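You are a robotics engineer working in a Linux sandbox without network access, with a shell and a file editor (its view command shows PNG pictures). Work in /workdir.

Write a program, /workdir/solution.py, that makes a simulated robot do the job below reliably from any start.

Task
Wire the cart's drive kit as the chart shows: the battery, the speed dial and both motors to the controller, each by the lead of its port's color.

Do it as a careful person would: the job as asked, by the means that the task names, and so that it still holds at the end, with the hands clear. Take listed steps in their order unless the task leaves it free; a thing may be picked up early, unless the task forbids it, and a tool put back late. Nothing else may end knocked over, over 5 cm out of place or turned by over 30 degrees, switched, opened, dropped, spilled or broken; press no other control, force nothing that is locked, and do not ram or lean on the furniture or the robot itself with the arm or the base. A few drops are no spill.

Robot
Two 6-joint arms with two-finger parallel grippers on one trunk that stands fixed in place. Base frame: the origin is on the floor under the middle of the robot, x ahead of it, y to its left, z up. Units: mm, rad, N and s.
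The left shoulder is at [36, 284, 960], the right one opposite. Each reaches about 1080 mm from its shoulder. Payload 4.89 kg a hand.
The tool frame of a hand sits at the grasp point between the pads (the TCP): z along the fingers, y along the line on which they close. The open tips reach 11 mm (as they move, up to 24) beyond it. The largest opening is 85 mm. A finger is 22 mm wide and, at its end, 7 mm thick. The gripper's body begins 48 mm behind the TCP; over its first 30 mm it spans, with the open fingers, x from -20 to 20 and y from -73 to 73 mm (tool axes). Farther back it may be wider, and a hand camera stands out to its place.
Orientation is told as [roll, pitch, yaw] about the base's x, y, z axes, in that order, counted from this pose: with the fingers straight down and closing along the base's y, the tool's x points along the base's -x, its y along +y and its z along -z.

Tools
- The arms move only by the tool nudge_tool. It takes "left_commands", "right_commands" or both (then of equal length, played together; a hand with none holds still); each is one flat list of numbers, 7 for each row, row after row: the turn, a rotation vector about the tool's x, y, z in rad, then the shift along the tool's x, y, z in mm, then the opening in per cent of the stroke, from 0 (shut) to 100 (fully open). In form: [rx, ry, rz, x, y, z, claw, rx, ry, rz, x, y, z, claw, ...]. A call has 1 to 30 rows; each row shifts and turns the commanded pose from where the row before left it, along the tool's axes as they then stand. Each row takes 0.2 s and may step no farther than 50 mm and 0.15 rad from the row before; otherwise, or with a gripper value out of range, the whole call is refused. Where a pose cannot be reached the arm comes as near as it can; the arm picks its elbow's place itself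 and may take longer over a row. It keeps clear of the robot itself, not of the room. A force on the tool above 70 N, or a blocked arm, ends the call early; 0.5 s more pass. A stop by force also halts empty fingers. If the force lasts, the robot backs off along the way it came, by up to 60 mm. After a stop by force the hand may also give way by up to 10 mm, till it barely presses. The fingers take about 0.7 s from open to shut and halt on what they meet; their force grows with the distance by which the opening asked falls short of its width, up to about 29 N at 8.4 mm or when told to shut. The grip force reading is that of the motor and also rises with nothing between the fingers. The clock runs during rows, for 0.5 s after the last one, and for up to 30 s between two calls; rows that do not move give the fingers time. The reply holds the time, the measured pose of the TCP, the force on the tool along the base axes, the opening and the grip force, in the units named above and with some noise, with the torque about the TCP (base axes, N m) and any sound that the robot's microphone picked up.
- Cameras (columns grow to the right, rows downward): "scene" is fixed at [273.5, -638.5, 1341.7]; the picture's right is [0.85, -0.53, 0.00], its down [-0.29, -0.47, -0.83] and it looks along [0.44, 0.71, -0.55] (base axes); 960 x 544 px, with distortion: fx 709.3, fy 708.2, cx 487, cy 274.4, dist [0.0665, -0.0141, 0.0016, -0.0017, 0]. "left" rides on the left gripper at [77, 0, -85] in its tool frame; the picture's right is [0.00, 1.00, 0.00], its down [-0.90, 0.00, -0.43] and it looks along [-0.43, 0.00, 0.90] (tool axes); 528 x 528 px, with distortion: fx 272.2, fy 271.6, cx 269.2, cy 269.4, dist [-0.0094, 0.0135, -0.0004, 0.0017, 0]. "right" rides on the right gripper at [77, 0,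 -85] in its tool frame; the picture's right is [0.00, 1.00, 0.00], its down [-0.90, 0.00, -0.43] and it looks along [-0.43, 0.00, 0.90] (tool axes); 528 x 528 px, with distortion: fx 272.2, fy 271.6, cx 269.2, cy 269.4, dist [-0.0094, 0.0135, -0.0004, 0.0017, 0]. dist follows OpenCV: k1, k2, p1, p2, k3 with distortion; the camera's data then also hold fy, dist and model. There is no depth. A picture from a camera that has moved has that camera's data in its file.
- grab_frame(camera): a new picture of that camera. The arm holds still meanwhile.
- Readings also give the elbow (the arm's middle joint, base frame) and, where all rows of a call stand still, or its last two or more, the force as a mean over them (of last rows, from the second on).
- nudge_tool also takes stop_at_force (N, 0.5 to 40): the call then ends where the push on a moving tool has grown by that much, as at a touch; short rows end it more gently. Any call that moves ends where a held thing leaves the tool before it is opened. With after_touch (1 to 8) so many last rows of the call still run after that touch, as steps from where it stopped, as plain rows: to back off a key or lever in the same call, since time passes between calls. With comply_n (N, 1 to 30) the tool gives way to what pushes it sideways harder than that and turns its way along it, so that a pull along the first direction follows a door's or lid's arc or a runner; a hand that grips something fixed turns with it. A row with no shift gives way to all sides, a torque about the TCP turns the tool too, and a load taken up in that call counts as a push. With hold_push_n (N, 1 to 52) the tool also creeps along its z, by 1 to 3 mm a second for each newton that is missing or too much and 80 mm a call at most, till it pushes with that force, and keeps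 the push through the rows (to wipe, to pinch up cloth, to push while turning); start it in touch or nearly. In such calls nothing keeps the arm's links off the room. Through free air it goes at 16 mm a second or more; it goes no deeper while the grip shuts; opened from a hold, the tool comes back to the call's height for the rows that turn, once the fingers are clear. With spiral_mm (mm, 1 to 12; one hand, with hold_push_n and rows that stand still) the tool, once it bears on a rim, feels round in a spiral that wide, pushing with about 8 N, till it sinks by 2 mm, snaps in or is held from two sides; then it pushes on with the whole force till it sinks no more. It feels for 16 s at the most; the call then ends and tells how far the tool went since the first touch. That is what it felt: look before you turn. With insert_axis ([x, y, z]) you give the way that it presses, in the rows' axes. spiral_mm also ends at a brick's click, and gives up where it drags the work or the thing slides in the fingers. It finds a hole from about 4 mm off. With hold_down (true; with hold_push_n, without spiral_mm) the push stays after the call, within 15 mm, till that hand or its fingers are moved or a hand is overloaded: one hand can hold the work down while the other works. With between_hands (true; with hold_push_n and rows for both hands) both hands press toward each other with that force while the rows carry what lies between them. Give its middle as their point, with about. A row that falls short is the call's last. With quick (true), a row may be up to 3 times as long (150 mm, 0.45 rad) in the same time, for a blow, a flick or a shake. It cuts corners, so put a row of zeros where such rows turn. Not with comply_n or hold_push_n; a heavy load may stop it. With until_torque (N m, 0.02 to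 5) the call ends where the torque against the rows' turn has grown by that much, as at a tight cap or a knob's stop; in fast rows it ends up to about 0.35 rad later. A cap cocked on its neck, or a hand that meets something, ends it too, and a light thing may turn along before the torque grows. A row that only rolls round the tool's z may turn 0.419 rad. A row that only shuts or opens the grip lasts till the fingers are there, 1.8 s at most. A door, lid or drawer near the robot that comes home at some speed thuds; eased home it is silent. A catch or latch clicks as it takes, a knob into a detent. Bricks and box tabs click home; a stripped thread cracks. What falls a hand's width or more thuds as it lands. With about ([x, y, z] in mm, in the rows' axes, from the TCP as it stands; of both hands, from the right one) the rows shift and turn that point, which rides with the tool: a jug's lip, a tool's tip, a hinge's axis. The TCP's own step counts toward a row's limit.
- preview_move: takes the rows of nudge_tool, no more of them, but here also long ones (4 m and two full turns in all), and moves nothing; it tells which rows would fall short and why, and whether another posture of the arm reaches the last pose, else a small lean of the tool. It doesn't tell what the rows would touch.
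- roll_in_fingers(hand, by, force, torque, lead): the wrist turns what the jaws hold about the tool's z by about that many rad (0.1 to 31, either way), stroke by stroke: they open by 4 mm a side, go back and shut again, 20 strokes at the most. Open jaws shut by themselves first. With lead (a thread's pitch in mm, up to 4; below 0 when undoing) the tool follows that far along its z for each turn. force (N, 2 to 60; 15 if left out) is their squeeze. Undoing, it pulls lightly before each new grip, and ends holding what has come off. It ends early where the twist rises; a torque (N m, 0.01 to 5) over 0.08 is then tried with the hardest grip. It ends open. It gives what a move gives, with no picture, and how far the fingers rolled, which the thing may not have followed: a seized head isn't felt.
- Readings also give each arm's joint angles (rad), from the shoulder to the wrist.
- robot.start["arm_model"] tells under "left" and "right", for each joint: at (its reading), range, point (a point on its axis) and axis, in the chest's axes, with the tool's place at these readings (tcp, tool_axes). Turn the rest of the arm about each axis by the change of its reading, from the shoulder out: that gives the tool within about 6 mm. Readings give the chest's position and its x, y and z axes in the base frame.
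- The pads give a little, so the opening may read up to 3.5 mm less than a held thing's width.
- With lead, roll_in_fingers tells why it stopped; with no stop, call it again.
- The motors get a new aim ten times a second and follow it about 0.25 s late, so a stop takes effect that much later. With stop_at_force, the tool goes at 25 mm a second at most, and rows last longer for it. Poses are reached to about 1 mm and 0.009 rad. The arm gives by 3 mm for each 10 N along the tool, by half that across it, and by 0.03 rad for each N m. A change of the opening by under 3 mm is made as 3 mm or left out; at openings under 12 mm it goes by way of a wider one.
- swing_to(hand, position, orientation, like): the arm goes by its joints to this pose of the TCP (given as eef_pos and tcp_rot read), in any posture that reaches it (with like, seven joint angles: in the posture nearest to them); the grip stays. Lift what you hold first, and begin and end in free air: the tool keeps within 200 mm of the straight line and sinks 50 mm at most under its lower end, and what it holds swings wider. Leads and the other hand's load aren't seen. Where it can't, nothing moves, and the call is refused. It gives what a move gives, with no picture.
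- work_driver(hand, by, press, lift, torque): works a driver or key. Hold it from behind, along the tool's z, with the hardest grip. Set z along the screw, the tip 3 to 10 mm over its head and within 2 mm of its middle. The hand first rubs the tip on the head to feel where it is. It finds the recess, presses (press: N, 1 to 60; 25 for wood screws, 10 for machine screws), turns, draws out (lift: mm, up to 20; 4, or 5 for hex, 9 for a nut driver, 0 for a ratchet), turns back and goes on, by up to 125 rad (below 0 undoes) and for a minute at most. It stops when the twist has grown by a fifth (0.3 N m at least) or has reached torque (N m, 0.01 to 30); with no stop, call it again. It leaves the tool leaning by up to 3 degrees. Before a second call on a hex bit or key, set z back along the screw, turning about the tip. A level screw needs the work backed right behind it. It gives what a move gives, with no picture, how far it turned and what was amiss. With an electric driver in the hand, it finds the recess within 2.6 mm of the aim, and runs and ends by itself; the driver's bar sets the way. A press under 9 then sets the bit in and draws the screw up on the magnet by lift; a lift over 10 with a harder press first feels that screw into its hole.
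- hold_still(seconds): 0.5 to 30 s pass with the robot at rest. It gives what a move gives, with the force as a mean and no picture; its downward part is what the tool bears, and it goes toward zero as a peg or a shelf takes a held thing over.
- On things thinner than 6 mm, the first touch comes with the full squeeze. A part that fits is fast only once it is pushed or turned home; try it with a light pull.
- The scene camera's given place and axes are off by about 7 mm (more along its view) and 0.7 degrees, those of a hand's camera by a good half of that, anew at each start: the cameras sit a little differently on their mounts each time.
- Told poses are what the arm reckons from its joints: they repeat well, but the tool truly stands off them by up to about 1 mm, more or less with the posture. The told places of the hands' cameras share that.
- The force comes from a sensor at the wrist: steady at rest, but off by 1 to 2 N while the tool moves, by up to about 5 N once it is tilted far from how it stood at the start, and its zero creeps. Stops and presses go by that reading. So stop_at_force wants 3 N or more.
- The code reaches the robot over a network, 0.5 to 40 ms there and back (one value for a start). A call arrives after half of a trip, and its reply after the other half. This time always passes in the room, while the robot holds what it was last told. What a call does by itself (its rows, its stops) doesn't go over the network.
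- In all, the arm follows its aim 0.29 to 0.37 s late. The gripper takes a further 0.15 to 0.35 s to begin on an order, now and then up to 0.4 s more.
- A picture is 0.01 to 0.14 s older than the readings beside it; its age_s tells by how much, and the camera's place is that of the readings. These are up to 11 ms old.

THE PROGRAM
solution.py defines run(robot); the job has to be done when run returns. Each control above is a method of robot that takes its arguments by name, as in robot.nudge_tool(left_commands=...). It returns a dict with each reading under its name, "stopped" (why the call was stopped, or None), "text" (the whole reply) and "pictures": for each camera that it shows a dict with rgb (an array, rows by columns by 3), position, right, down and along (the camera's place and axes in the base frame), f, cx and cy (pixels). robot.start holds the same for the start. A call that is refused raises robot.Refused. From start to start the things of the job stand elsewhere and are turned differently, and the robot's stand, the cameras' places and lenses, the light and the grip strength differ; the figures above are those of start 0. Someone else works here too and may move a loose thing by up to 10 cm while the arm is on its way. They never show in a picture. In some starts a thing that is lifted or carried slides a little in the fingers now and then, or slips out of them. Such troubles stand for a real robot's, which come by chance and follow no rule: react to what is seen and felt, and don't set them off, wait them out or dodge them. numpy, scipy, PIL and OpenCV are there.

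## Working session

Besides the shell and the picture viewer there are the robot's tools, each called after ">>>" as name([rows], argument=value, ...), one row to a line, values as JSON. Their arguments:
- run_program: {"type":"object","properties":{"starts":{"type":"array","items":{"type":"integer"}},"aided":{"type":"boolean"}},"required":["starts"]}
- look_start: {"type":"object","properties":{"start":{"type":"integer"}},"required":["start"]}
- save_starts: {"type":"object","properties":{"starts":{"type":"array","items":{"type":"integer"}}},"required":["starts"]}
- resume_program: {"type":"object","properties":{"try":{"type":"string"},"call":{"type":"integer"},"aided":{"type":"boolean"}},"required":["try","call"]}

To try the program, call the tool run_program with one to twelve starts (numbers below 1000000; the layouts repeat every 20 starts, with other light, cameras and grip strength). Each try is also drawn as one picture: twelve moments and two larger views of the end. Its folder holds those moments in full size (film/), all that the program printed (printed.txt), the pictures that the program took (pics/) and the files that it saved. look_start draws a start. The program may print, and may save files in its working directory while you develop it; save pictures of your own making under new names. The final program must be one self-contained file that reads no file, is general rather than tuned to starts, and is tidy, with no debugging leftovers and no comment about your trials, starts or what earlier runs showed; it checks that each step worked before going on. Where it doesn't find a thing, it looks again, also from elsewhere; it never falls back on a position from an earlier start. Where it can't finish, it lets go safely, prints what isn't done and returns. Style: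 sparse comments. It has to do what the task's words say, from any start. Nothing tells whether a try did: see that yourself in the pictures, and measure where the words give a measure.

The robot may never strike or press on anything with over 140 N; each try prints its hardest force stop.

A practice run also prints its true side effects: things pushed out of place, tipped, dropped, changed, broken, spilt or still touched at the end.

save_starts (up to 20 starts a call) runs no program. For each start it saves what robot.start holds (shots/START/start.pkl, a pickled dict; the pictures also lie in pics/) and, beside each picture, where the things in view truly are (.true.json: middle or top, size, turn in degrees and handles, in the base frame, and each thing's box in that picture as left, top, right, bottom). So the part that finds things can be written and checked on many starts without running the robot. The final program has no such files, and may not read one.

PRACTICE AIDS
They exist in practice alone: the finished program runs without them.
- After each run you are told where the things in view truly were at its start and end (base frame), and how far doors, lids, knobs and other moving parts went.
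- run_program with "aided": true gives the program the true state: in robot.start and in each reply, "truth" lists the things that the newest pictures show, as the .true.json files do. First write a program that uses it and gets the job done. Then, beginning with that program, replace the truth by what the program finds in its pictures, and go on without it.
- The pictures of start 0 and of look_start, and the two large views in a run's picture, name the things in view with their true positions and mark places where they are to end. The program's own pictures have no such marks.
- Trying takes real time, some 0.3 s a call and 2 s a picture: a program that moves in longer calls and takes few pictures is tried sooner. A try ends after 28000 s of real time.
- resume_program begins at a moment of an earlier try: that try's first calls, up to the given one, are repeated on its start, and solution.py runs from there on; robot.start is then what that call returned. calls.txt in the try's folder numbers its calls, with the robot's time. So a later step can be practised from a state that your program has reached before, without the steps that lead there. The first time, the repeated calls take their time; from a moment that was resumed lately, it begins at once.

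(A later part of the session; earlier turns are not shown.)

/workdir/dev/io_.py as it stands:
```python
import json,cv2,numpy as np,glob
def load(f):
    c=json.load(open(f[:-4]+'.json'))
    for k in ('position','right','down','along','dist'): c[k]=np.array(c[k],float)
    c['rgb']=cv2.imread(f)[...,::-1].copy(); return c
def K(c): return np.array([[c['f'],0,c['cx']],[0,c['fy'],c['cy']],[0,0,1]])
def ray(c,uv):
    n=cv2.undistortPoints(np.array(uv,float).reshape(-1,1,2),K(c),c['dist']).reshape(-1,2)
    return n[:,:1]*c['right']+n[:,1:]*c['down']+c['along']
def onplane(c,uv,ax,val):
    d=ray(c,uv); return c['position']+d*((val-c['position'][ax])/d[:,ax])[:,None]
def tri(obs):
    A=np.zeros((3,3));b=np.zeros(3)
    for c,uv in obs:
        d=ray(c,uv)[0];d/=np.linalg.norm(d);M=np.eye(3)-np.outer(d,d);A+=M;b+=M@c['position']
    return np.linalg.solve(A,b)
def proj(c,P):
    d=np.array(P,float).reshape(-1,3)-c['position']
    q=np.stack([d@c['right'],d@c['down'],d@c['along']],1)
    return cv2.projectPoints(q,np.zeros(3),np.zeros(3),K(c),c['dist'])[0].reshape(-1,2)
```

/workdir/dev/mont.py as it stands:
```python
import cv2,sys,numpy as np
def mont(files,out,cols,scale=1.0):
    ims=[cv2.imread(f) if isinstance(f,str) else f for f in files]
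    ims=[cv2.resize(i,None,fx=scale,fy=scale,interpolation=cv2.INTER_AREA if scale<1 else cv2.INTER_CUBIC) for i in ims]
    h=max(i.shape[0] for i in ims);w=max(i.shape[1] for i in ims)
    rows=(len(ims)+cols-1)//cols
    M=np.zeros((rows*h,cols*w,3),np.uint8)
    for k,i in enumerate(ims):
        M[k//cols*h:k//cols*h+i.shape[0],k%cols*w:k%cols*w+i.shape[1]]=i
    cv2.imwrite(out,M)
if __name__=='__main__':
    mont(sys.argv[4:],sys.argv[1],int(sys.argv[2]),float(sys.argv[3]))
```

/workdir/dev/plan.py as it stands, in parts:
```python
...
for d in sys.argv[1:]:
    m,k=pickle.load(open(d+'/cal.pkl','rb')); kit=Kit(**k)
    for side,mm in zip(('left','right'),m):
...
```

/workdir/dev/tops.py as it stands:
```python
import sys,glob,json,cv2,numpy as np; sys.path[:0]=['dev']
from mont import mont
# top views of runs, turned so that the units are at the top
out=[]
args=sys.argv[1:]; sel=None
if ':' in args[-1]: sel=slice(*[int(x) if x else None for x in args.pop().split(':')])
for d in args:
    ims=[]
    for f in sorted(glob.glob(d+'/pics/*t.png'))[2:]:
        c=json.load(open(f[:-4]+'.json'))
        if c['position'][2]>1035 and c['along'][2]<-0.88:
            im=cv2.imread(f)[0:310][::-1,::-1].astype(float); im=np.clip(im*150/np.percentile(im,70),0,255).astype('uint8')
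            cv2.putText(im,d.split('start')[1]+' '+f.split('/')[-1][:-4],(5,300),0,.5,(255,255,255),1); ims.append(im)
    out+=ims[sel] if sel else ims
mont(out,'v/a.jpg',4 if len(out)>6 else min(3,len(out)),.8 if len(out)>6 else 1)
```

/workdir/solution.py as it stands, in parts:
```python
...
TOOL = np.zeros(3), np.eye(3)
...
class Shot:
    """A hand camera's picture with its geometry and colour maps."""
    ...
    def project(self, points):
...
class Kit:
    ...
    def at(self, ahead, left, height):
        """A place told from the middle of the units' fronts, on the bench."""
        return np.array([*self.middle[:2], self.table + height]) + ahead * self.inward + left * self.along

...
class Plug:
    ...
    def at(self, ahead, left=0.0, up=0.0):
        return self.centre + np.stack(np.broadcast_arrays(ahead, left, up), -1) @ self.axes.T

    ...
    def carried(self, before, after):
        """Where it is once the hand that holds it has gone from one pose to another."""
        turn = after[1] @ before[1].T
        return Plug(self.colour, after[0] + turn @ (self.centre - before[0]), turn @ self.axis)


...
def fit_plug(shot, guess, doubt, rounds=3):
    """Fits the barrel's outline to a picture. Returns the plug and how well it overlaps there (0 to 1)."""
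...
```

>>> run_program(starts=[0,13,18,2])

```text
start 0: the program ran to its end; ended at 570 s after 287 calls; force stops 0; side effects: none; picture: runs/010_start0/film.png
truly, at the start (base frame, mm): red lead middle [687.0, -74.0, 745.0]; red plug middle [744.0, 127.0, 747.0], turned 155.0 degrees; red plug middle [680.0, -284.0, 746.0], turned 1.0 degrees; yellow lead middle [717.0, 83.0, 743.0]; yellow plug middle [727.0, 294.0, 747.0], turned -3.0 degrees; yellow plug middle [706.0, -129.0, 747.0], turned -3.0 degrees; blue lead middle [685.0, -10.0, 743.0]; blue plug middle [671.0, 201.0, 747.0], turned 2.0 degrees; blue plug middle [697.0, -222.0, 747.0], turned -2.0 degrees; green lead middle [596.0, -3.0, 743.0]; green plug middle [590.0, 208.0, 746.0], turned 1.0 degrees; green plug middle [598.0, -215.0, 746.0], turned -179.0 degrees; new bag bracket middle [710.0, 385.0, 765.0], turned -6.0 degrees; star knob middle [625.0, 460.0, 749.0], turned -90.0 degrees
truly, at the end (base frame, mm): red lead middle [666.0, 92.0, 756.0]; red plug middle [776.0, 155.0, 776.0], turned 89.0 degrees; red plug middle [776.0, 53.0, 776.0], turned 91.0 degrees; yellow lead middle [669.0, -81.0, 758.0]; yellow plug middle [776.0, 9.0, 776.0], turned -90.0 degrees; yellow plug middle [776.0, -160.0, 776.0], turned -93.0 degrees; blue lead middle [699.0, 114.0, 755.0]; blue plug middle [775.0, 265.0, 776.0], turned 89.0 degrees; blue plug middle [776.0, -35.0, 776.0], turned 92.0 degrees; green lead middle [670.0, -179.0, 759.0]; green plug middle [774.0, -79.0, 777.0], turned -97.0 degrees; green plug middle [775.0, -265.0, 776.0], turned -93.0 degrees; star knob middle [625.0, 460.0, 749.0], turned -90.0 degrees; new bag bracket middle [710.0, 385.0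, 765.0], turned -6.0 degrees; star knob middle [625.0, 520.0, 749.0], turned -90.0 degrees; clamp plate middle [625.0, 625.0, 744.0], turned -90.0 degrees
 7.]), -91)
view right -170 [('y', -129, -133, -95), ('b', -94, -180, -93), ('g', -191, -207, -89)]
  yellow right grip (-3, 10, 0, False) 22 True 7.7
  hover [-1.2 -1.  -0. ] -1.8 0.89  touch True past -0.7  gap 13.2 [-0.5 -0.4  1. ]
  sight [4.1 1.2 0. ] 0.88 hole [ 0.2 -0. ] True gap 13.2
  push right False off [ 1.8  0.3 -0.1] ['heard:', 'snap'] [-2.1  0.7  2.8] 12.9
view left 147 [('y', -81, 194, 70), ('b', -117, 244, 93), ('g', -200, 216, 91)]
  yellow left grip (-7, 10, 0, False) 22 True 7.3
  hover [-1.2  0.5 -0. ] -0.5 0.95  touch True past -0.4  gap 12.9 [ 0.5  0.  -0.1]
  sight [ 1.5  0.1 -0. ] 0.88 hole [-0.5  0.2] True gap 12.9
  push left False off [ 1.  -0.1  0.2] ['heard:', 'snap'] [-2.   0.7 -0.2] 12.9
view left 170 [('b', -117, 244, 92), ('g', -200, 216, 91)]
  blue left grip (-3, 10, 0, False) 22 True 7.7
  hover [-1.5  0.4 -0. ] 0.3 0.95  touch True past -0.4  gap 13.2 [-0.3  0.4  0.9]
  sight [ 1.5 -0.   0. ] 0.92 hole [-0.   0.3] True gap 13.2
  push left False off [ 0.8 -0.1 -0.3] ['heard:', 'snap'] [ 7.3 -0.8 -1.3] 13.2
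view left -29 [('b', -104, -81, -79), ('g', -191, -208, -89)]
  blue left grip (-7, 10, 0, False) 22 True 7.3
  hover [ 1.7  0.3 -0. ] -0.2 0.96  touch True past -0.4  gap 12.9 [-0.5  0.2  1.6]
  sight [0.1 0.3 0. ] 0.91 hole [-0.6 -0.1] True gap 13.2
  push left False off [ 1.3  0.2 -0.1] ['heard:', 'snap'] [-1.7 -0.4  0.3] 13.2
view right -170 [('g', -192, -208, -89)]
  green right grip (-3, 10, 0, False) 22 True 7.7
  hover [-1.5 -1.1 -0. ] 0.4 0.94  touch True past -0.5  gap 13.2 [0.  0.5 0.9]
  sight [4.1 1.  0. ] 0.76 hole [0.1 0.3] True gap 13.2
  push right False off [1.7 0.2 0.2] ['heard:', 'snap'] [9.2 0.3 0.8] 13.2
view left 43 [('g', -200, 91, 89)]
  green left grip (-3, 0, -10, False) 22 False 6.2
  hover [-1.   0.8 -0. ] -0.4 0.97  touch True past -0.1  gap 13.5 [ 0.2 -0.2  0.1]
  lay (array([-155.,   88.,    7.]), 89)
view left 43 [('g', -155, 78, 87)]
  green left grip (-7, 10, 0, False) 22 True 7.3
  hover [-0.9  0.8 -0. ] -0.1 0.93  touch True past -0.5  gap 12.9 [-0.3 -0.1 -0.3]
  sight [ 1.2 -0.1 -0. ] 0.91 hole [-0.9  0. ] True gap 12.9
  push left False off [ 0.3 -0.2  0.6] ['heard:', 'snap'] [ 5.6 -2.2 -1.2] 12.9
view right -187 []
view right 7 []
view left 201 []
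check red 0 True; check red 1 True; check yellow 0 True; check yellow 1 True; check blue 0 True; check blue 1 True; check green 0 True; check green 1 True; 



























































 wired 8 grips 13

start 13: the program ran to its end; ended at 541 s after 272 calls; force stops 0; side effects: none; picture: runs/010_start13/film.png
truly, at the start (base frame, mm): red lead middle [724.0, -61.0, 743.0]; red plug middle [754.0, 149.0, 746.0], turned 173.0 degrees; red plug middle [700.0, -271.0, 746.0], turned -7.0 degrees; yellow lead middle [662.0, -83.0, 743.0]; yellow plug middle [672.0, 129.0, 747.0], turned 176.0 degrees; yellow plug middle [652.0, -294.0, 747.0], turned -3.0 degrees; blue lead middle [712.0, 40.0, 744.0]; blue plug middle [704.0, 250.0, 746.0], turned -179.0 degrees; blue plug middle [772.0, -156.0, 746.0], turned 31.0 degrees; green lead middle [600.0, 15.0, 743.0]; green plug middle [601.0, 227.0, 746.0], turned -1.0 degrees; green plug middle [595.0, -197.0, 746.0], turned 179.0 degrees; new bag bracket middle [710.0, 385.0, 765.0], turned -6.0 degrees
truly, at the end (base frame, mm): red lead middle [705.0, 65.0, 756.0]; red plug middle [776.0, 155.0, 776.0], turned 94.0 degrees; red plug middle [776.0, 53.0, 776.0], turned -88.0 degrees; yellow lead middle [669.0, -83.0, 757.0]; yellow plug middle [776.0, 9.0, 776.0], turned 92.0 degrees; yellow plug middle [775.0, -160.0, 776.0], turned 92.0 degrees; blue lead middle [699.0, 113.0, 757.0]; blue plug middle [776.0, 265.0, 776.0], turned 90.0 degrees; blue plug middle [776.0, -35.0, 776.0], turned 91.0 degrees; green lead middle [670.0, -179.0, 758.0]; green plug middle [776.0, -79.0, 776.0], turned -87.0 degrees; green plug middle [775.0, -265.0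, 776.0], turned -91.0 degrees; star knob middle [625.0, 460.0, 749.0], turned -90.0 degrees; new bag bracket middle [710.0, 385.0, 765.0], turned -6.0 degrees; cracked bag bracket middle [840.0, 575.0, 765.0], turned -90.0 degrees; bag rest leaflet middle [1009.0, 585.0, 873.0], turned -90.0 degrees
 ('g', -188, 235, 89)]
  yellow left grip (-27.0, 0, 0, False) 14 False 5.1
  hover [-0.5  1.9 -0. ] -2.1 0.95  touch True past -0.1  gap 6.9 [-0.1 -0.7  1.4]
  lay (array([-155.,   12.,    7.]), 81)
view left 147 [('y', -147, 11, 55), ('b', -86, 262, 77), ('b', -26, -135, -61), ('g', -188, 235, 90)]
view left 11 [('y', -147, 12, 55), ('b', -26, -135, -61), ('b', -87, 262, 76), ('g', -195, -189, -90), ('g', -189, 236, 89)]
  yellow left grip (-7, 10, 0, False) 22 True 7.3
  hover [-0.4  0.8 -0. ] -0.4 0.96  touch True past 0.2  gap 12.7 [-0.9  0.4  1. ]
  sight [ 0.5  0.3 -0. ] 0.9 hole [-0.2 -0.5] True gap 12.7
  push left False off [ 0.5 -0.   0.9] ['heard:', 'snap'] [-0.8  1.5  0.5] 12.7
view left 170 [('b', -86, 262, 76), ('g', -188, 235, 89)]
  blue left grip (-3, 10, 0, False) 22 True 7.7
  hover [-1.8  1.2 -0. ] 0.5 0.94  touch True past 0.3  gap 12.7 [-0.5  0.1  1.7]
  sight [1. 0. 0.] 0.92 hole [0.  0.4] True gap 12.7
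  push left False off [1.3 0.  0.3] ['heard:', 'snap'] [-1.2  0.3 -1.6] 12.7
view left -28 [('b', -55, -76, -67), ('g', -195, -190, -91)]
  blue left grip (-7, 10, 5, False) 22 True 4.2
  hover [ 0.4  0.6 -0. ] -0.3 0.95  touch True past 0.4  gap 13.2 [-0.9 -0.5  1. ]
  lay (array([-80., -88.,   7.]), -68)
view left -28 [('b', -82, -85, -78), ('g', -195, -190, -91)]
  blue left grip (-7, 10, 0, False) 22 True 7.3
  hover [0.7 0.5 0. ] 0.5 0.95  touch True past 0.5  gap 12.7 [-0.8 -1.1  0.7]
  sight [-0.4  0.3  0. ] 0.91 hole [ 0.  -0.5] True gap 12.7
  push left False off [ 0.4 -0.   1. ] ['heard:', 'snap'] [-0.7 -1.3 -0.1] 12.7
view right -170 [('y', 3, 36, 0), ('g', -194, -189, -91)]
  green right grip (-3, 10, 0, False) 22 True 7.7
  hover [-1.3 -0.4 -0. ] -0.2 0.95  touch True past -0.3  gap 12.7 [-0.1 -0.4  0.4]
  sight [ 2.8 -0.2  0. ] 0.8 hole [0.2 0.1] True gap 12.7
  push right False off [ 0.6 -0.2  0.2] ['heard:', 'snap'] [ 5.3 -0.4  2. ] 12.7
view left 42 [('g', -192, 67, 84)]
  green left grip (-7, 10, 0, False) 22 True 7.3
  hover [-0.3  1.4 -0. ] -0.7 0.95  touch True past -0.0  gap 12.7 [-1.3 -0.1  1.6]
  sight [1.2 0.4 0. ] 0.9 hole [-0.2 -0.2] True gap 12.7
  push left False off [ 0.7 -0.1  0.1] ['heard:', 'snap'] [-0.5  0.2  0.1] 12.7
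view right -188 []
view right 7 []
view left 202 []
check red 0 True; check red 1 True; check yellow 0 True; check yellow 1 True; check blue 0 True; check blue 1 True; check green 0 True; check green 1 True; 



























































 wired 8 grips 12

start 18: the program ran to its end; ended at 589 s after 297 calls; force stops 0; side effects: none; picture: runs/010_start18/film.png
truly, at the start (base frame, mm): red lead middle [752.0, 97.0, 744.0]; red plug middle [755.0, 309.0, 746.0], turned -180.0 degrees; red plug middle [759.0, -114.0, 747.0], turned -2.0 degrees; yellow lead middle [746.0, -76.0, 744.0]; yellow plug middle [716.0, 130.0, 747.0], turned -153.0 degrees; yellow plug middle [749.0, -287.0, 746.0], turned -1.0 degrees; blue lead middle [699.0, 34.0, 743.0]; blue plug middle [678.0, 245.0, 747.0], turned 6.0 degrees; blue plug middle [720.0, -177.0, 747.0], turned 6.0 degrees; green lead middle [603.0, -13.0, 743.0]; green plug middle [603.0, 199.0, 746.0], turned -1.0 degrees; green plug middle [599.0, -225.0, 746.0], turned 179.0 degrees; new bag bracket middle [710.0, 385.0, 765.0], turned -6.0 degrees; star knob middle [625.0, 460.0, 749.0], turned -90.0 degrees; star knob middle [625.0, 520.0, 749.0], turned -90.0 degrees; cracked bag bracket middle [840.0, 575.0, 765.0], turned -90.0 degrees
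truly, at the end (base frame, mm): red lead middle [741.0, 81.0, 754.0]; red plug middle [775.0, 155.0, 775.0], turned 85.0 degrees; red plug middle [774.0, 52.0, 776.0], turned -88.0 degrees; yellow lead middle [748.0, -30.0, 764.0]; yellow plug middle [776.0, 9.0, 776.0], turned -87.0 degrees; yellow plug middle [776.0, -160.0, 776.0], turned 90.0 degrees; blue lead middle [699.0, 114.0, 758.0]; blue plug middle [776.0, 265.0, 776.0], turned 93.0 degrees; blue plug middle [776.0, -35.0, 776.0], turned 91.0 degrees; green lead middle [670.0, -180.0, 758.0]; green plug middle [776.0, -79.0, 776.0], turned -90.0 degrees; green plug middle [774.0, -265.0, 776.0], turned -93.0 degrees; star knob middle [625.0, 460.0, 749.0], turned -90.0 degrees; new bag bracket middle [710.0, 385.0, 765.0], turned -6.0 degrees; cracked bag bracket middle [840.0, 575.0, 765.0], turned -90.0 degrees; bag rest leaflet middle [1009.0, 585.0, 873.0], turned -90.0 degrees
 22 True 4.5
  hover [-1.1  1.2 -0. ] -0.7 0.95  touch True past -0.1  gap 13.3 [ 0.2  1.6 -0.4]
  lay (array([-140.,  187.,    7.]), 89)
view left 148 [('y', -140, 189, 112), ('b', -111, 253, 96), ('g', -186, 207, 89)]
  yellow left grip (-7, 10, 0, False) 22 True 7.3
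  hover [-1.8  0.9 -0. ] 0.6 0.93  touch True past -0.2  gap 13.3 [-0.1  0.6  0.3]
  sight [ 2.  -0.4  0. ] 0.89 hole [ 0.  -0.3] True gap 12.9
  push left False off [-0.1 -0.5 -0. ] ['heard:', 'snap'] [-3.2 -0.1 -0.2] 12.9
view left 170 [('y', -17, 37, 79), ('y', -11, 51, 33), ('b', -111, 253, 96), ('g', -186, 207, 90)]
  blue left grip (-3, 10, 0, False) 22 True 7.7
  hover [-1.   1.2 -0. ] 1.2 0.94  touch True past -0.1  gap 14.1 [0.  1.1 0.2]
  sight [-1.3 -0.6 -0. ] 0.92 hole [ 0.5 -0.1] True gap 13.3
  push left False off [-9.1 -0.2  1.8] [] [-1.9  0.4  3.6] 13.3
  sight [-0.9 -0.6  0. ] 0.94 hole [0.5 0.2] True gap 13.3
  push left True off [ 2.1 -0.5  2. ] ['heard:', 'snap'] [-1.3  0.  -0.3] 12.9
view left -29 [('y', -16, 67, 64), ('y', -29, 17, -131), ('b', -88, -78, -73), ('g', -191, -217, -91)]
  blue left grip (-7, 10, 0, False) 22 True 7.3
  hover [ 0.5  0.5 -0. ] 0.1 0.95  touch True past -0.3  gap 12.9 [-0.3 -0.1 -0.3]
  sight [-1.2 -0.   0. ] 0.92 hole [ 0.1 -0.2] True gap 13.3
  push left False off [ 0.4 -0.2  0.7] ['heard:', 'snap'] [-0.5 -0.9 -0.7] 12.9
view right -170 [('g', -190, -217, -91)]
  green right grip (-3, 10, 0, False) 22 True 7.7
  hover [-1.7 -0.8 -0. ] 0.0 0.95  touch True past -0.1  gap 12.9 [0.4 0.3 0.1]
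  sight [ 3.  -0.2  0. ] 0.76 hole [ 0.2 -0.3] True gap 12.9
  push right False off [-0.  -0.3  0.6] ['heard:', 'snap'] [5.1 0.3 1.2] 12.9
view left 42 [('y', -18, 34, 79), ('y', -13, 57, 73), ('g', -185, 80, 91)]
  green left grip (1, 10, 0, False) 22 True 7.3
  hover [-0.7  1.1 -0. ] 0.4 0.96  touch True past -0.1  gap 13.3 [ 0.   0.4 -0.5]
  sight [ 1.1 -0.5  0. ] 0.93 hole [ 0.  -0.5] True gap 12.9
  push left False off [-4.3 -0.6  0. ] [] [1.  0.1 0.6] 12.9
  sight [ 1.4 -0.6  0. ] 0.91 hole [-0.3 -0.3] True gap 12.9
  push left True off [ 1.4 -0.6  1.6] ['heard:', 'snap'] [-1.2  0.7  0.2] 12.9
view right -188 []
view right 7 [('y', -31, 11, -173), ('y', -16, 64, 61)]
view left 201 [('r', -2, 82, 93), ('y', -18, 35, 79)]
check red 0 True; check red 1 True; check yellow 0 True; check yellow 1 True; check blue 0 True; check blue 1 True; check green 0 True; check green 1 True; 



























































 wired 8 grips 12

start 2: the program ran to its end; ended at 569 s after 278 calls; force stops 0; side effects: none; picture: runs/010_start2/film.png
truly, at the start (base frame, mm): red lead middle [726.0, -11.0, 743.0]; red plug middle [731.0, 201.0, 746.0], turned 179.0 degrees; red plug middle [727.0, -222.0, 746.0], turned -1.0 degrees; yellow lead middle [765.0, -184.0, 743.0]; yellow plug middle [769.0, 29.0, 746.0], turned 179.0 degrees; yellow plug middle [772.0, -395.0, 746.0], turned 0.0 degrees; blue lead middle [788.0, -101.0, 743.0]; blue plug middle [783.0, 111.0, 747.0], turned 0.0 degrees; blue plug middle [787.0, -313.0, 747.0], turned 1.0 degrees; green lead middle [655.0, -119.0, 743.0]; green plug middle [671.0, 92.0, 746.0], turned -5.0 degrees; green plug middle [635.0, -330.0, 746.0], turned 175.0 degrees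; new bag bracket middle [760.0, 285.0, 765.0], turned -6.0 degrees; star knob middle [675.0, 360.0, 749.0], turned -90.0 degrees
truly, at the end (base frame, mm): red lead middle [728.0, -34.0, 756.0]; red plug middle [826.0, 55.0, 776.0], turned 91.0 degrees; red plug middle [826.0, -47.0, 776.0], turned 91.0 degrees; yellow lead middle [738.0, -162.0, 763.0]; yellow plug middle [825.0, -91.0, 777.0], turned -97.0 degrees; yellow plug middle [826.0, -260.0, 776.0], turned 91.0 degrees; blue lead middle [748.0, 9.0, 757.0]; blue plug middle [826.0, 164.0, 776.0], turned -88.0 degrees; blue plug middle [825.0, -135.0, 777.0], turned -86.0 degrees; green lead middle [733.0, -319.0, 752.0]; green plug middle [826.0, -179.0, 776.0], turned -90.0 degrees; green plug middle [802.0, -424.0, 747.0], turned -116.0 degrees; star knob middle [675.0, 420.0, 749.0], turned -90.0 degrees; star knob middle [675.0, 360.0, 749.0], turned -90.0 degrees; clamp plate middle [675.0, 525.0, 744.0], turned -90.0 degrees; new bag bracket middle [760.0, 285.0, 765.0], turned -6.0 degrees
rue past -0.5  gap 13.3 [0.6 0.2 1.8]
  sight [-0.5 -0.4 -0. ] 0.93 hole [0.2 0.1] True gap 13.3
  push left False off [ 1.1 -0.1  0.4] ['heard:', 'snap'] [ 7.9 -2.6 -1.3] 13.3
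view left 170 [('b', -82, 256, 74), ('g', -168, 202, 78)]
  blue left grip (-3, 10, 0, False) 22 True 7.7
  hover [ 0.3 -0.3 -0. ] -0.1 0.95  touch True past -0.4  gap 13.3 [0.1 0.5 0.9]
  sight [0.  0.1 0. ] 0.9 hole [0.3 0.2] True gap 12.7
  push left False off [ 2.5  0.  -0.8] ['heard:', 'snap'] [-1.3 -0.1  0.5] 12.7
view left -28 [('b', -100, -90, -79), ('g', -168, 202, 78), ('g', -205, -226, 88)]
  blue right grip (-7, 10, 0, False) 22 True 7.3
  hover [ 0.9  1.8 -0. ] -0.7 0.95  touch True past -0.2  gap 12.7 [-0.2 -0.1 -0.3]
  sight [ 0.1 -0.4 -0. ] 0.92 hole [0.1 0.6] True gap 12.7
  push right False off [ 1.1 -0.4  0.1] ['heard:', 'snap'] [ 8.   0.  -0.9] 12.7
view right -170 [('g', -205, -223, -95)]
  green right grip (-3, 10, 0, False) 22 True 7.7
  hover [ 0.8  1.  -0. ] -0.8 0.95  touch True past -0.3  gap 12.7 [ 0.  -0.2  0.2]
  sight [-0.6 -0.1  0. ] 0.95 hole [0.7 0.4] True gap 12.7
  push right False off [ 0.4 -0.1  0.8] ['heard:', 'snap'] [-1.   0.2  0.1] 12.7
view left 41 [('g', -177, 101, 95)]
  green left grip (6, 10, 0, True) 19 False 6.0
  hover [-2.6  0.6 -0. ] 1.0 0.86  touch True past -0.5  gap 12.7 [0.5 1.1 0.4]
  lay (array([-85., 106.,   7.]), 96)
view left 41 [('g', -95, 104, 75)]
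  no grip
view left 16 [('r', -245, -198, 68), ('g', -95, 105, 75)]
  green right grip (-4, -7) 18 False -7.6
  touch True past -0.7  gap 2.3 [ 0.6 -0.2 -0.3]
  pulled [-110. -184.   24.] [  16. -172.    0.] False stopped in row 20 (right hand): the force on the tool changed by as much as was asked; the commanded pose now lies on the row's line, as far along as the tool got
view left 41 [('g', -118, -97, 102)]
view right -97 [('g', -33, -336, 17), ('g', -118, -96, 102)]
  green right grip (1, 10, 5, False) 19 True 5.4
  hover [-0.9  1.9 -0. ] -0.5 0.96  touch True past -0.2  gap 13.3 [ 0.5 -0.2 -0.2]
  carried True 13.3 None heard: pop

  sight [ 2.  -0.1  0. ] 0.95 hole [0.3 0.4] True gap 13.3
  push right False off [ 1.2  0.  -0.2] ['heard:', 'snap'] [-2.2  0.   2. ] 13.3
view right -189 [('g', -38, -316, -26)]
view right 7 []
view left 202 []
check red 0 True; check red 1 True; check yellow 0 True; check yellow 1 True; check blue 0 True; check blue 1 True; check green 0 False; check green 1 True; 



























































 wired 8 grips 12
```

```bash
cd /workdir; python dev/tops.py runs/010_start2; cp v/a.jpg v/b.jpg;  python dev/tops.py runs/010_start18; grep -v '^$' runs/010_start2/printed.txt | head -32 | cut -c1-140
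```

```text
view left 170 [('r', -109, 310, 89), ('y', -70, 137, 90), ('b', -56, 219, 90), ('g', -168, 200, 85)]
  blue left grip (-3, 0, -10, False) 19 False 6.0
  hover [ 0.6 -0.3 -0. ] 0.3 0.95  touch True past -0.4  gap 13.5 [0.8 0.2 0.4]
  lay (array([-75., 256.,   7.]), 65)
view left 170 [('r', -109, 311, 90), ('y', -70, 137, 89), ('b', -76, 261, 78), ('g', -168, 201, 85)]
view left 170 [('r', -109, 311, 89), ('y', -70, 137, 89), ('b', -76, 261, 78), ('g', -168, 200, 85)]
view left 311 [('r', -109, 310, 89), ('y', -71, 135, 88), ('b', -76, 260, 78), ('g', -168, 199, 85)]
  red left grip (-3, 10, 0, False) 22 True 7.7
  hover [ 0.4  0.  -0. ] 0.7 0.95  touch True past -0.5  gap 12.7 [-0.5 -0.2  0.8]
  sight [-0.7 -0.1 -0. ] 0.94 hole [-0.1  0.3] True gap 12.7
  push left False off [1.2 0.  0.3] ['heard:', 'snap'] [-1.6  0.5  0.2] 12.7
view right -138 [('r', -101, -183, -71), ('y', -68, -289, -90), ('y', -71, 140, 89), ('b', -51, -163, -90), ('g', -205, -223, -95)]
  red right grip (-7, 10, 0, False) 22 True 7.3
  hover [0.5 0.6 0. ] -0.6 0.96  touch True past -0.5  gap 13.3 [0.  0.2 0.3]
  sight [-0.8 -0.3 -0. ] 0.93 hole [-0.2 -0.1] True gap 13.3
  push right False off [ 1.5 -0.   0.2] ['heard:', 'snap'] [-1.8  0.  -0.1] 13.3
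view right -170 [('y', -68, -289, -92), ('b', -51, -163, -90), ('g', -205, -223, -95)]
  yellow right grip (-3, 10, 5, False) 22 True 5.5
  hover [ 1.   1.4 -0. ] 4.1 0.9  touch True past 0.1  gap 12.7 [-0.3  0.3  1.2]
  sight [-1.2 -0.8  0. ] 0.92 hole [-0.1 -0. ] True gap 13.3
  push right False off [ 1.1 -0.2  0.8] ['heard:', 'snap'] [-2.  -0.2  0.1] 13.3
view left 147 [('y', -71, 140, 95), ('b', -76, 261, 79), ('g', -168, 202, 78)]
  yellow left grip (-3, 0, -5, False) 22 False 4.1
  hover [ 0.6 -0.  -0. ] 0.4 0.93  touch True past 0.6  gap 13.5 [0.4 0.1 0.6]
  lay (array([-120.,  126.,    7.]), 96)
view left 147 [('y', -122, 125, 98), ('b', -82, 254, 82), ('g', -168, 201, 78)]
  yellow left grip (-3, 10, 0, False) 22 True 7.7
  hover [ 1.1 -0.1 -0. ] 0.3 0.95  touch True past -0.5  gap 13.3 [0.6 0.2 1.8]
  sight [-0.5 -0.4 -0. ] 0.93 hole [0.2 0.1] True gap 13.3
  push left False off [ 1.1 -0.1  0.4] ['heard:', 'snap'] [ 7.9 -2.6 -1.3] 13.3
view left 170 [('b', -82, 256, 74), ('g', -168, 202, 78)]
  blue left grip (-3, 10, 0, False) 22 True 7.7
```

View /workdir/v/b.jpg

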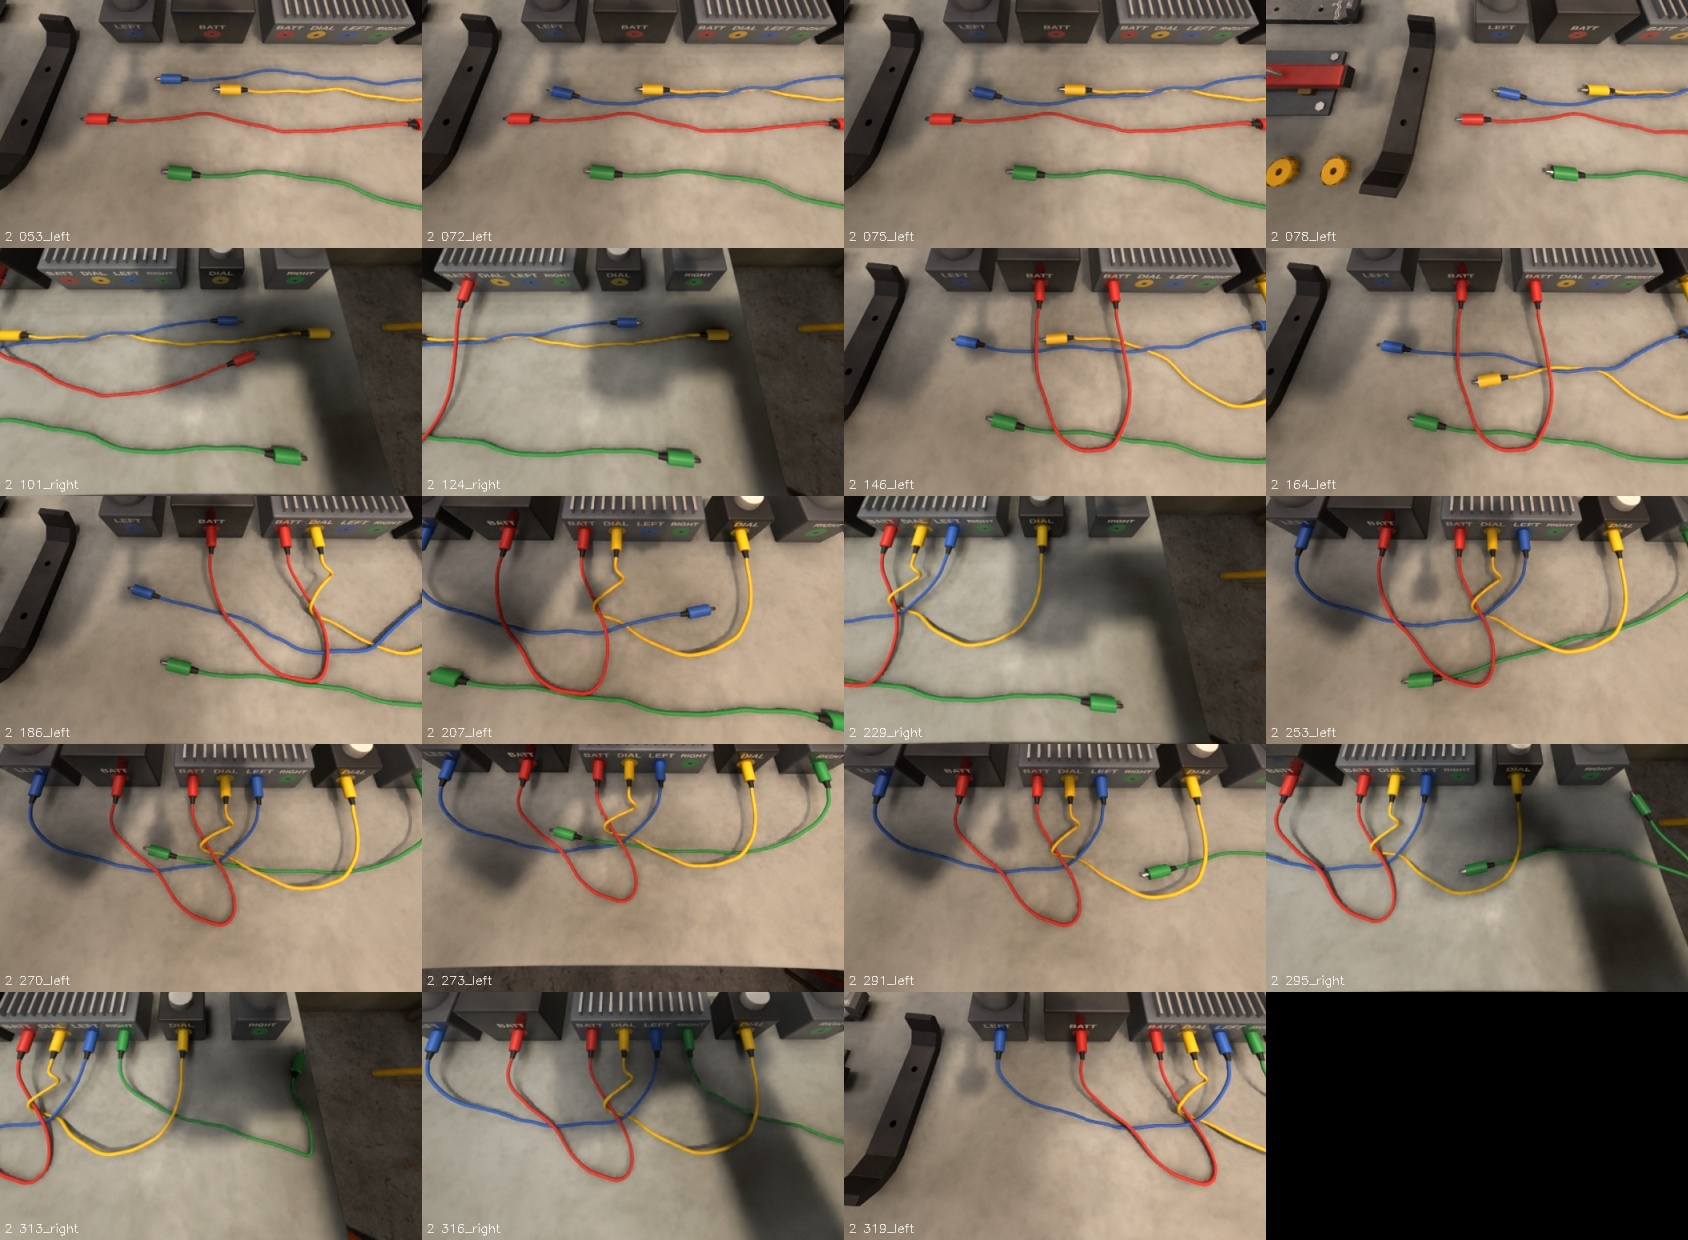

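View /workdir/v/a.jpg

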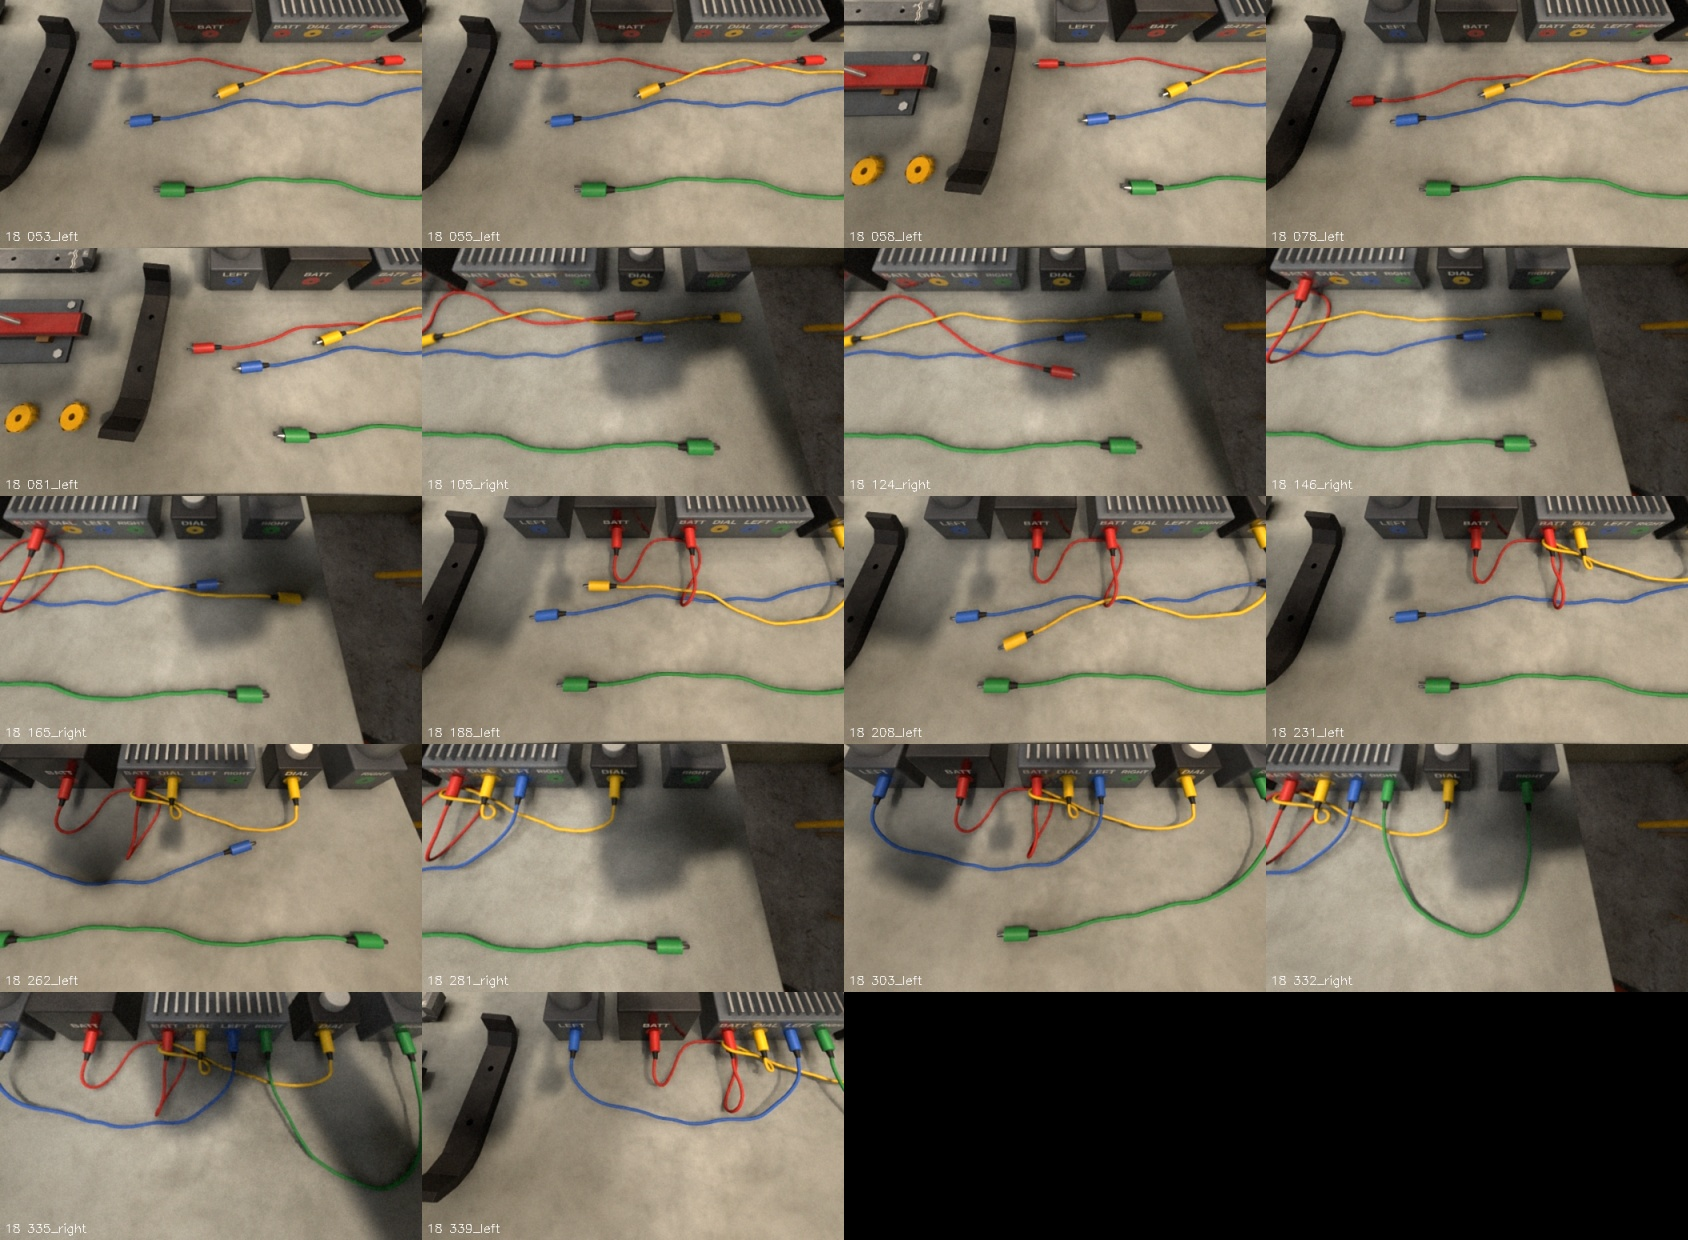

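```bash
cd /workdir && cat > dev/sight.py <<'E'
import sys,glob,pickle,json; sys.path[:0]=['dev','.']
import solution; from solution import *
from io_ import load
from mont import mont
ims=[]
for d in sys.argv[1:]:
    m,k=pickle.load(open(d+'/cal.pkl','rb')); m=dict(zip(('left','right'),m))
    pics=[(f,json.load(open(f[:-4]+'.json'))) for f in sorted(glob.glob(d+'/pics/*t.png'))]
    for sf in sorted(glob.glob(d+'/sight*.pkl')):
        h,pose,port,side=pickle.load(open(sf,'rb')); held=Plug(**h)
        cam=pose[0]+pose[1]@np.array([77,0,-85.])
        f=min((p for p in pics if side in p[0]),key=lambda p:np.linalg.norm(cam-p[1]['position']))[0]
        c=load(f);s=Shot(c,m[side]);g=held.carried(TOOL,pose)
        seen,ov=fit_plug(s,g,(1.5,1,.1,.01,.01))
        im=np.clip((c['rgb'][...,::-1]/255.)**.6*255,0,255).astype('uint8')
        cv=np.dstack([(s.cover[held.colour]*255).astype('uint8')]*3)
        a=np.linspace(0,2*np.pi,28)
        out=[]
        for I in (im,cv):
            I=cv2.resize(I[290:390,240:300],None,fx=3,fy=3,interpolation=cv2.INTER_CUBIC)
            for p,col in ((g,(255,255,0)),(seen,(255,0,255))):
                P=(s.project(p.at(np.array([[-14.],[14.]]),7*np.cos(a),7*np.sin(a)).reshape(-1,3))-(240,290)+.5)*3
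                cv2.polylines(I,[cv2.convexHull(P.astype(np.int32))],True,col,1)
            out.append(I)
        I=np.hstack(out); cv2.putText(I,'%s %s %.2f'%(side[0],((seen.centre-g.centre)@g.axes).round(1)[:2],ov),(3,12),0,.45,(255,255,255),1)
        ims.append(I)
mont(ims,'v/a.jpg',4,1)
E
python dev/sight.py runs/010_start0 runs/010_start18
```

```text
(no output)
```

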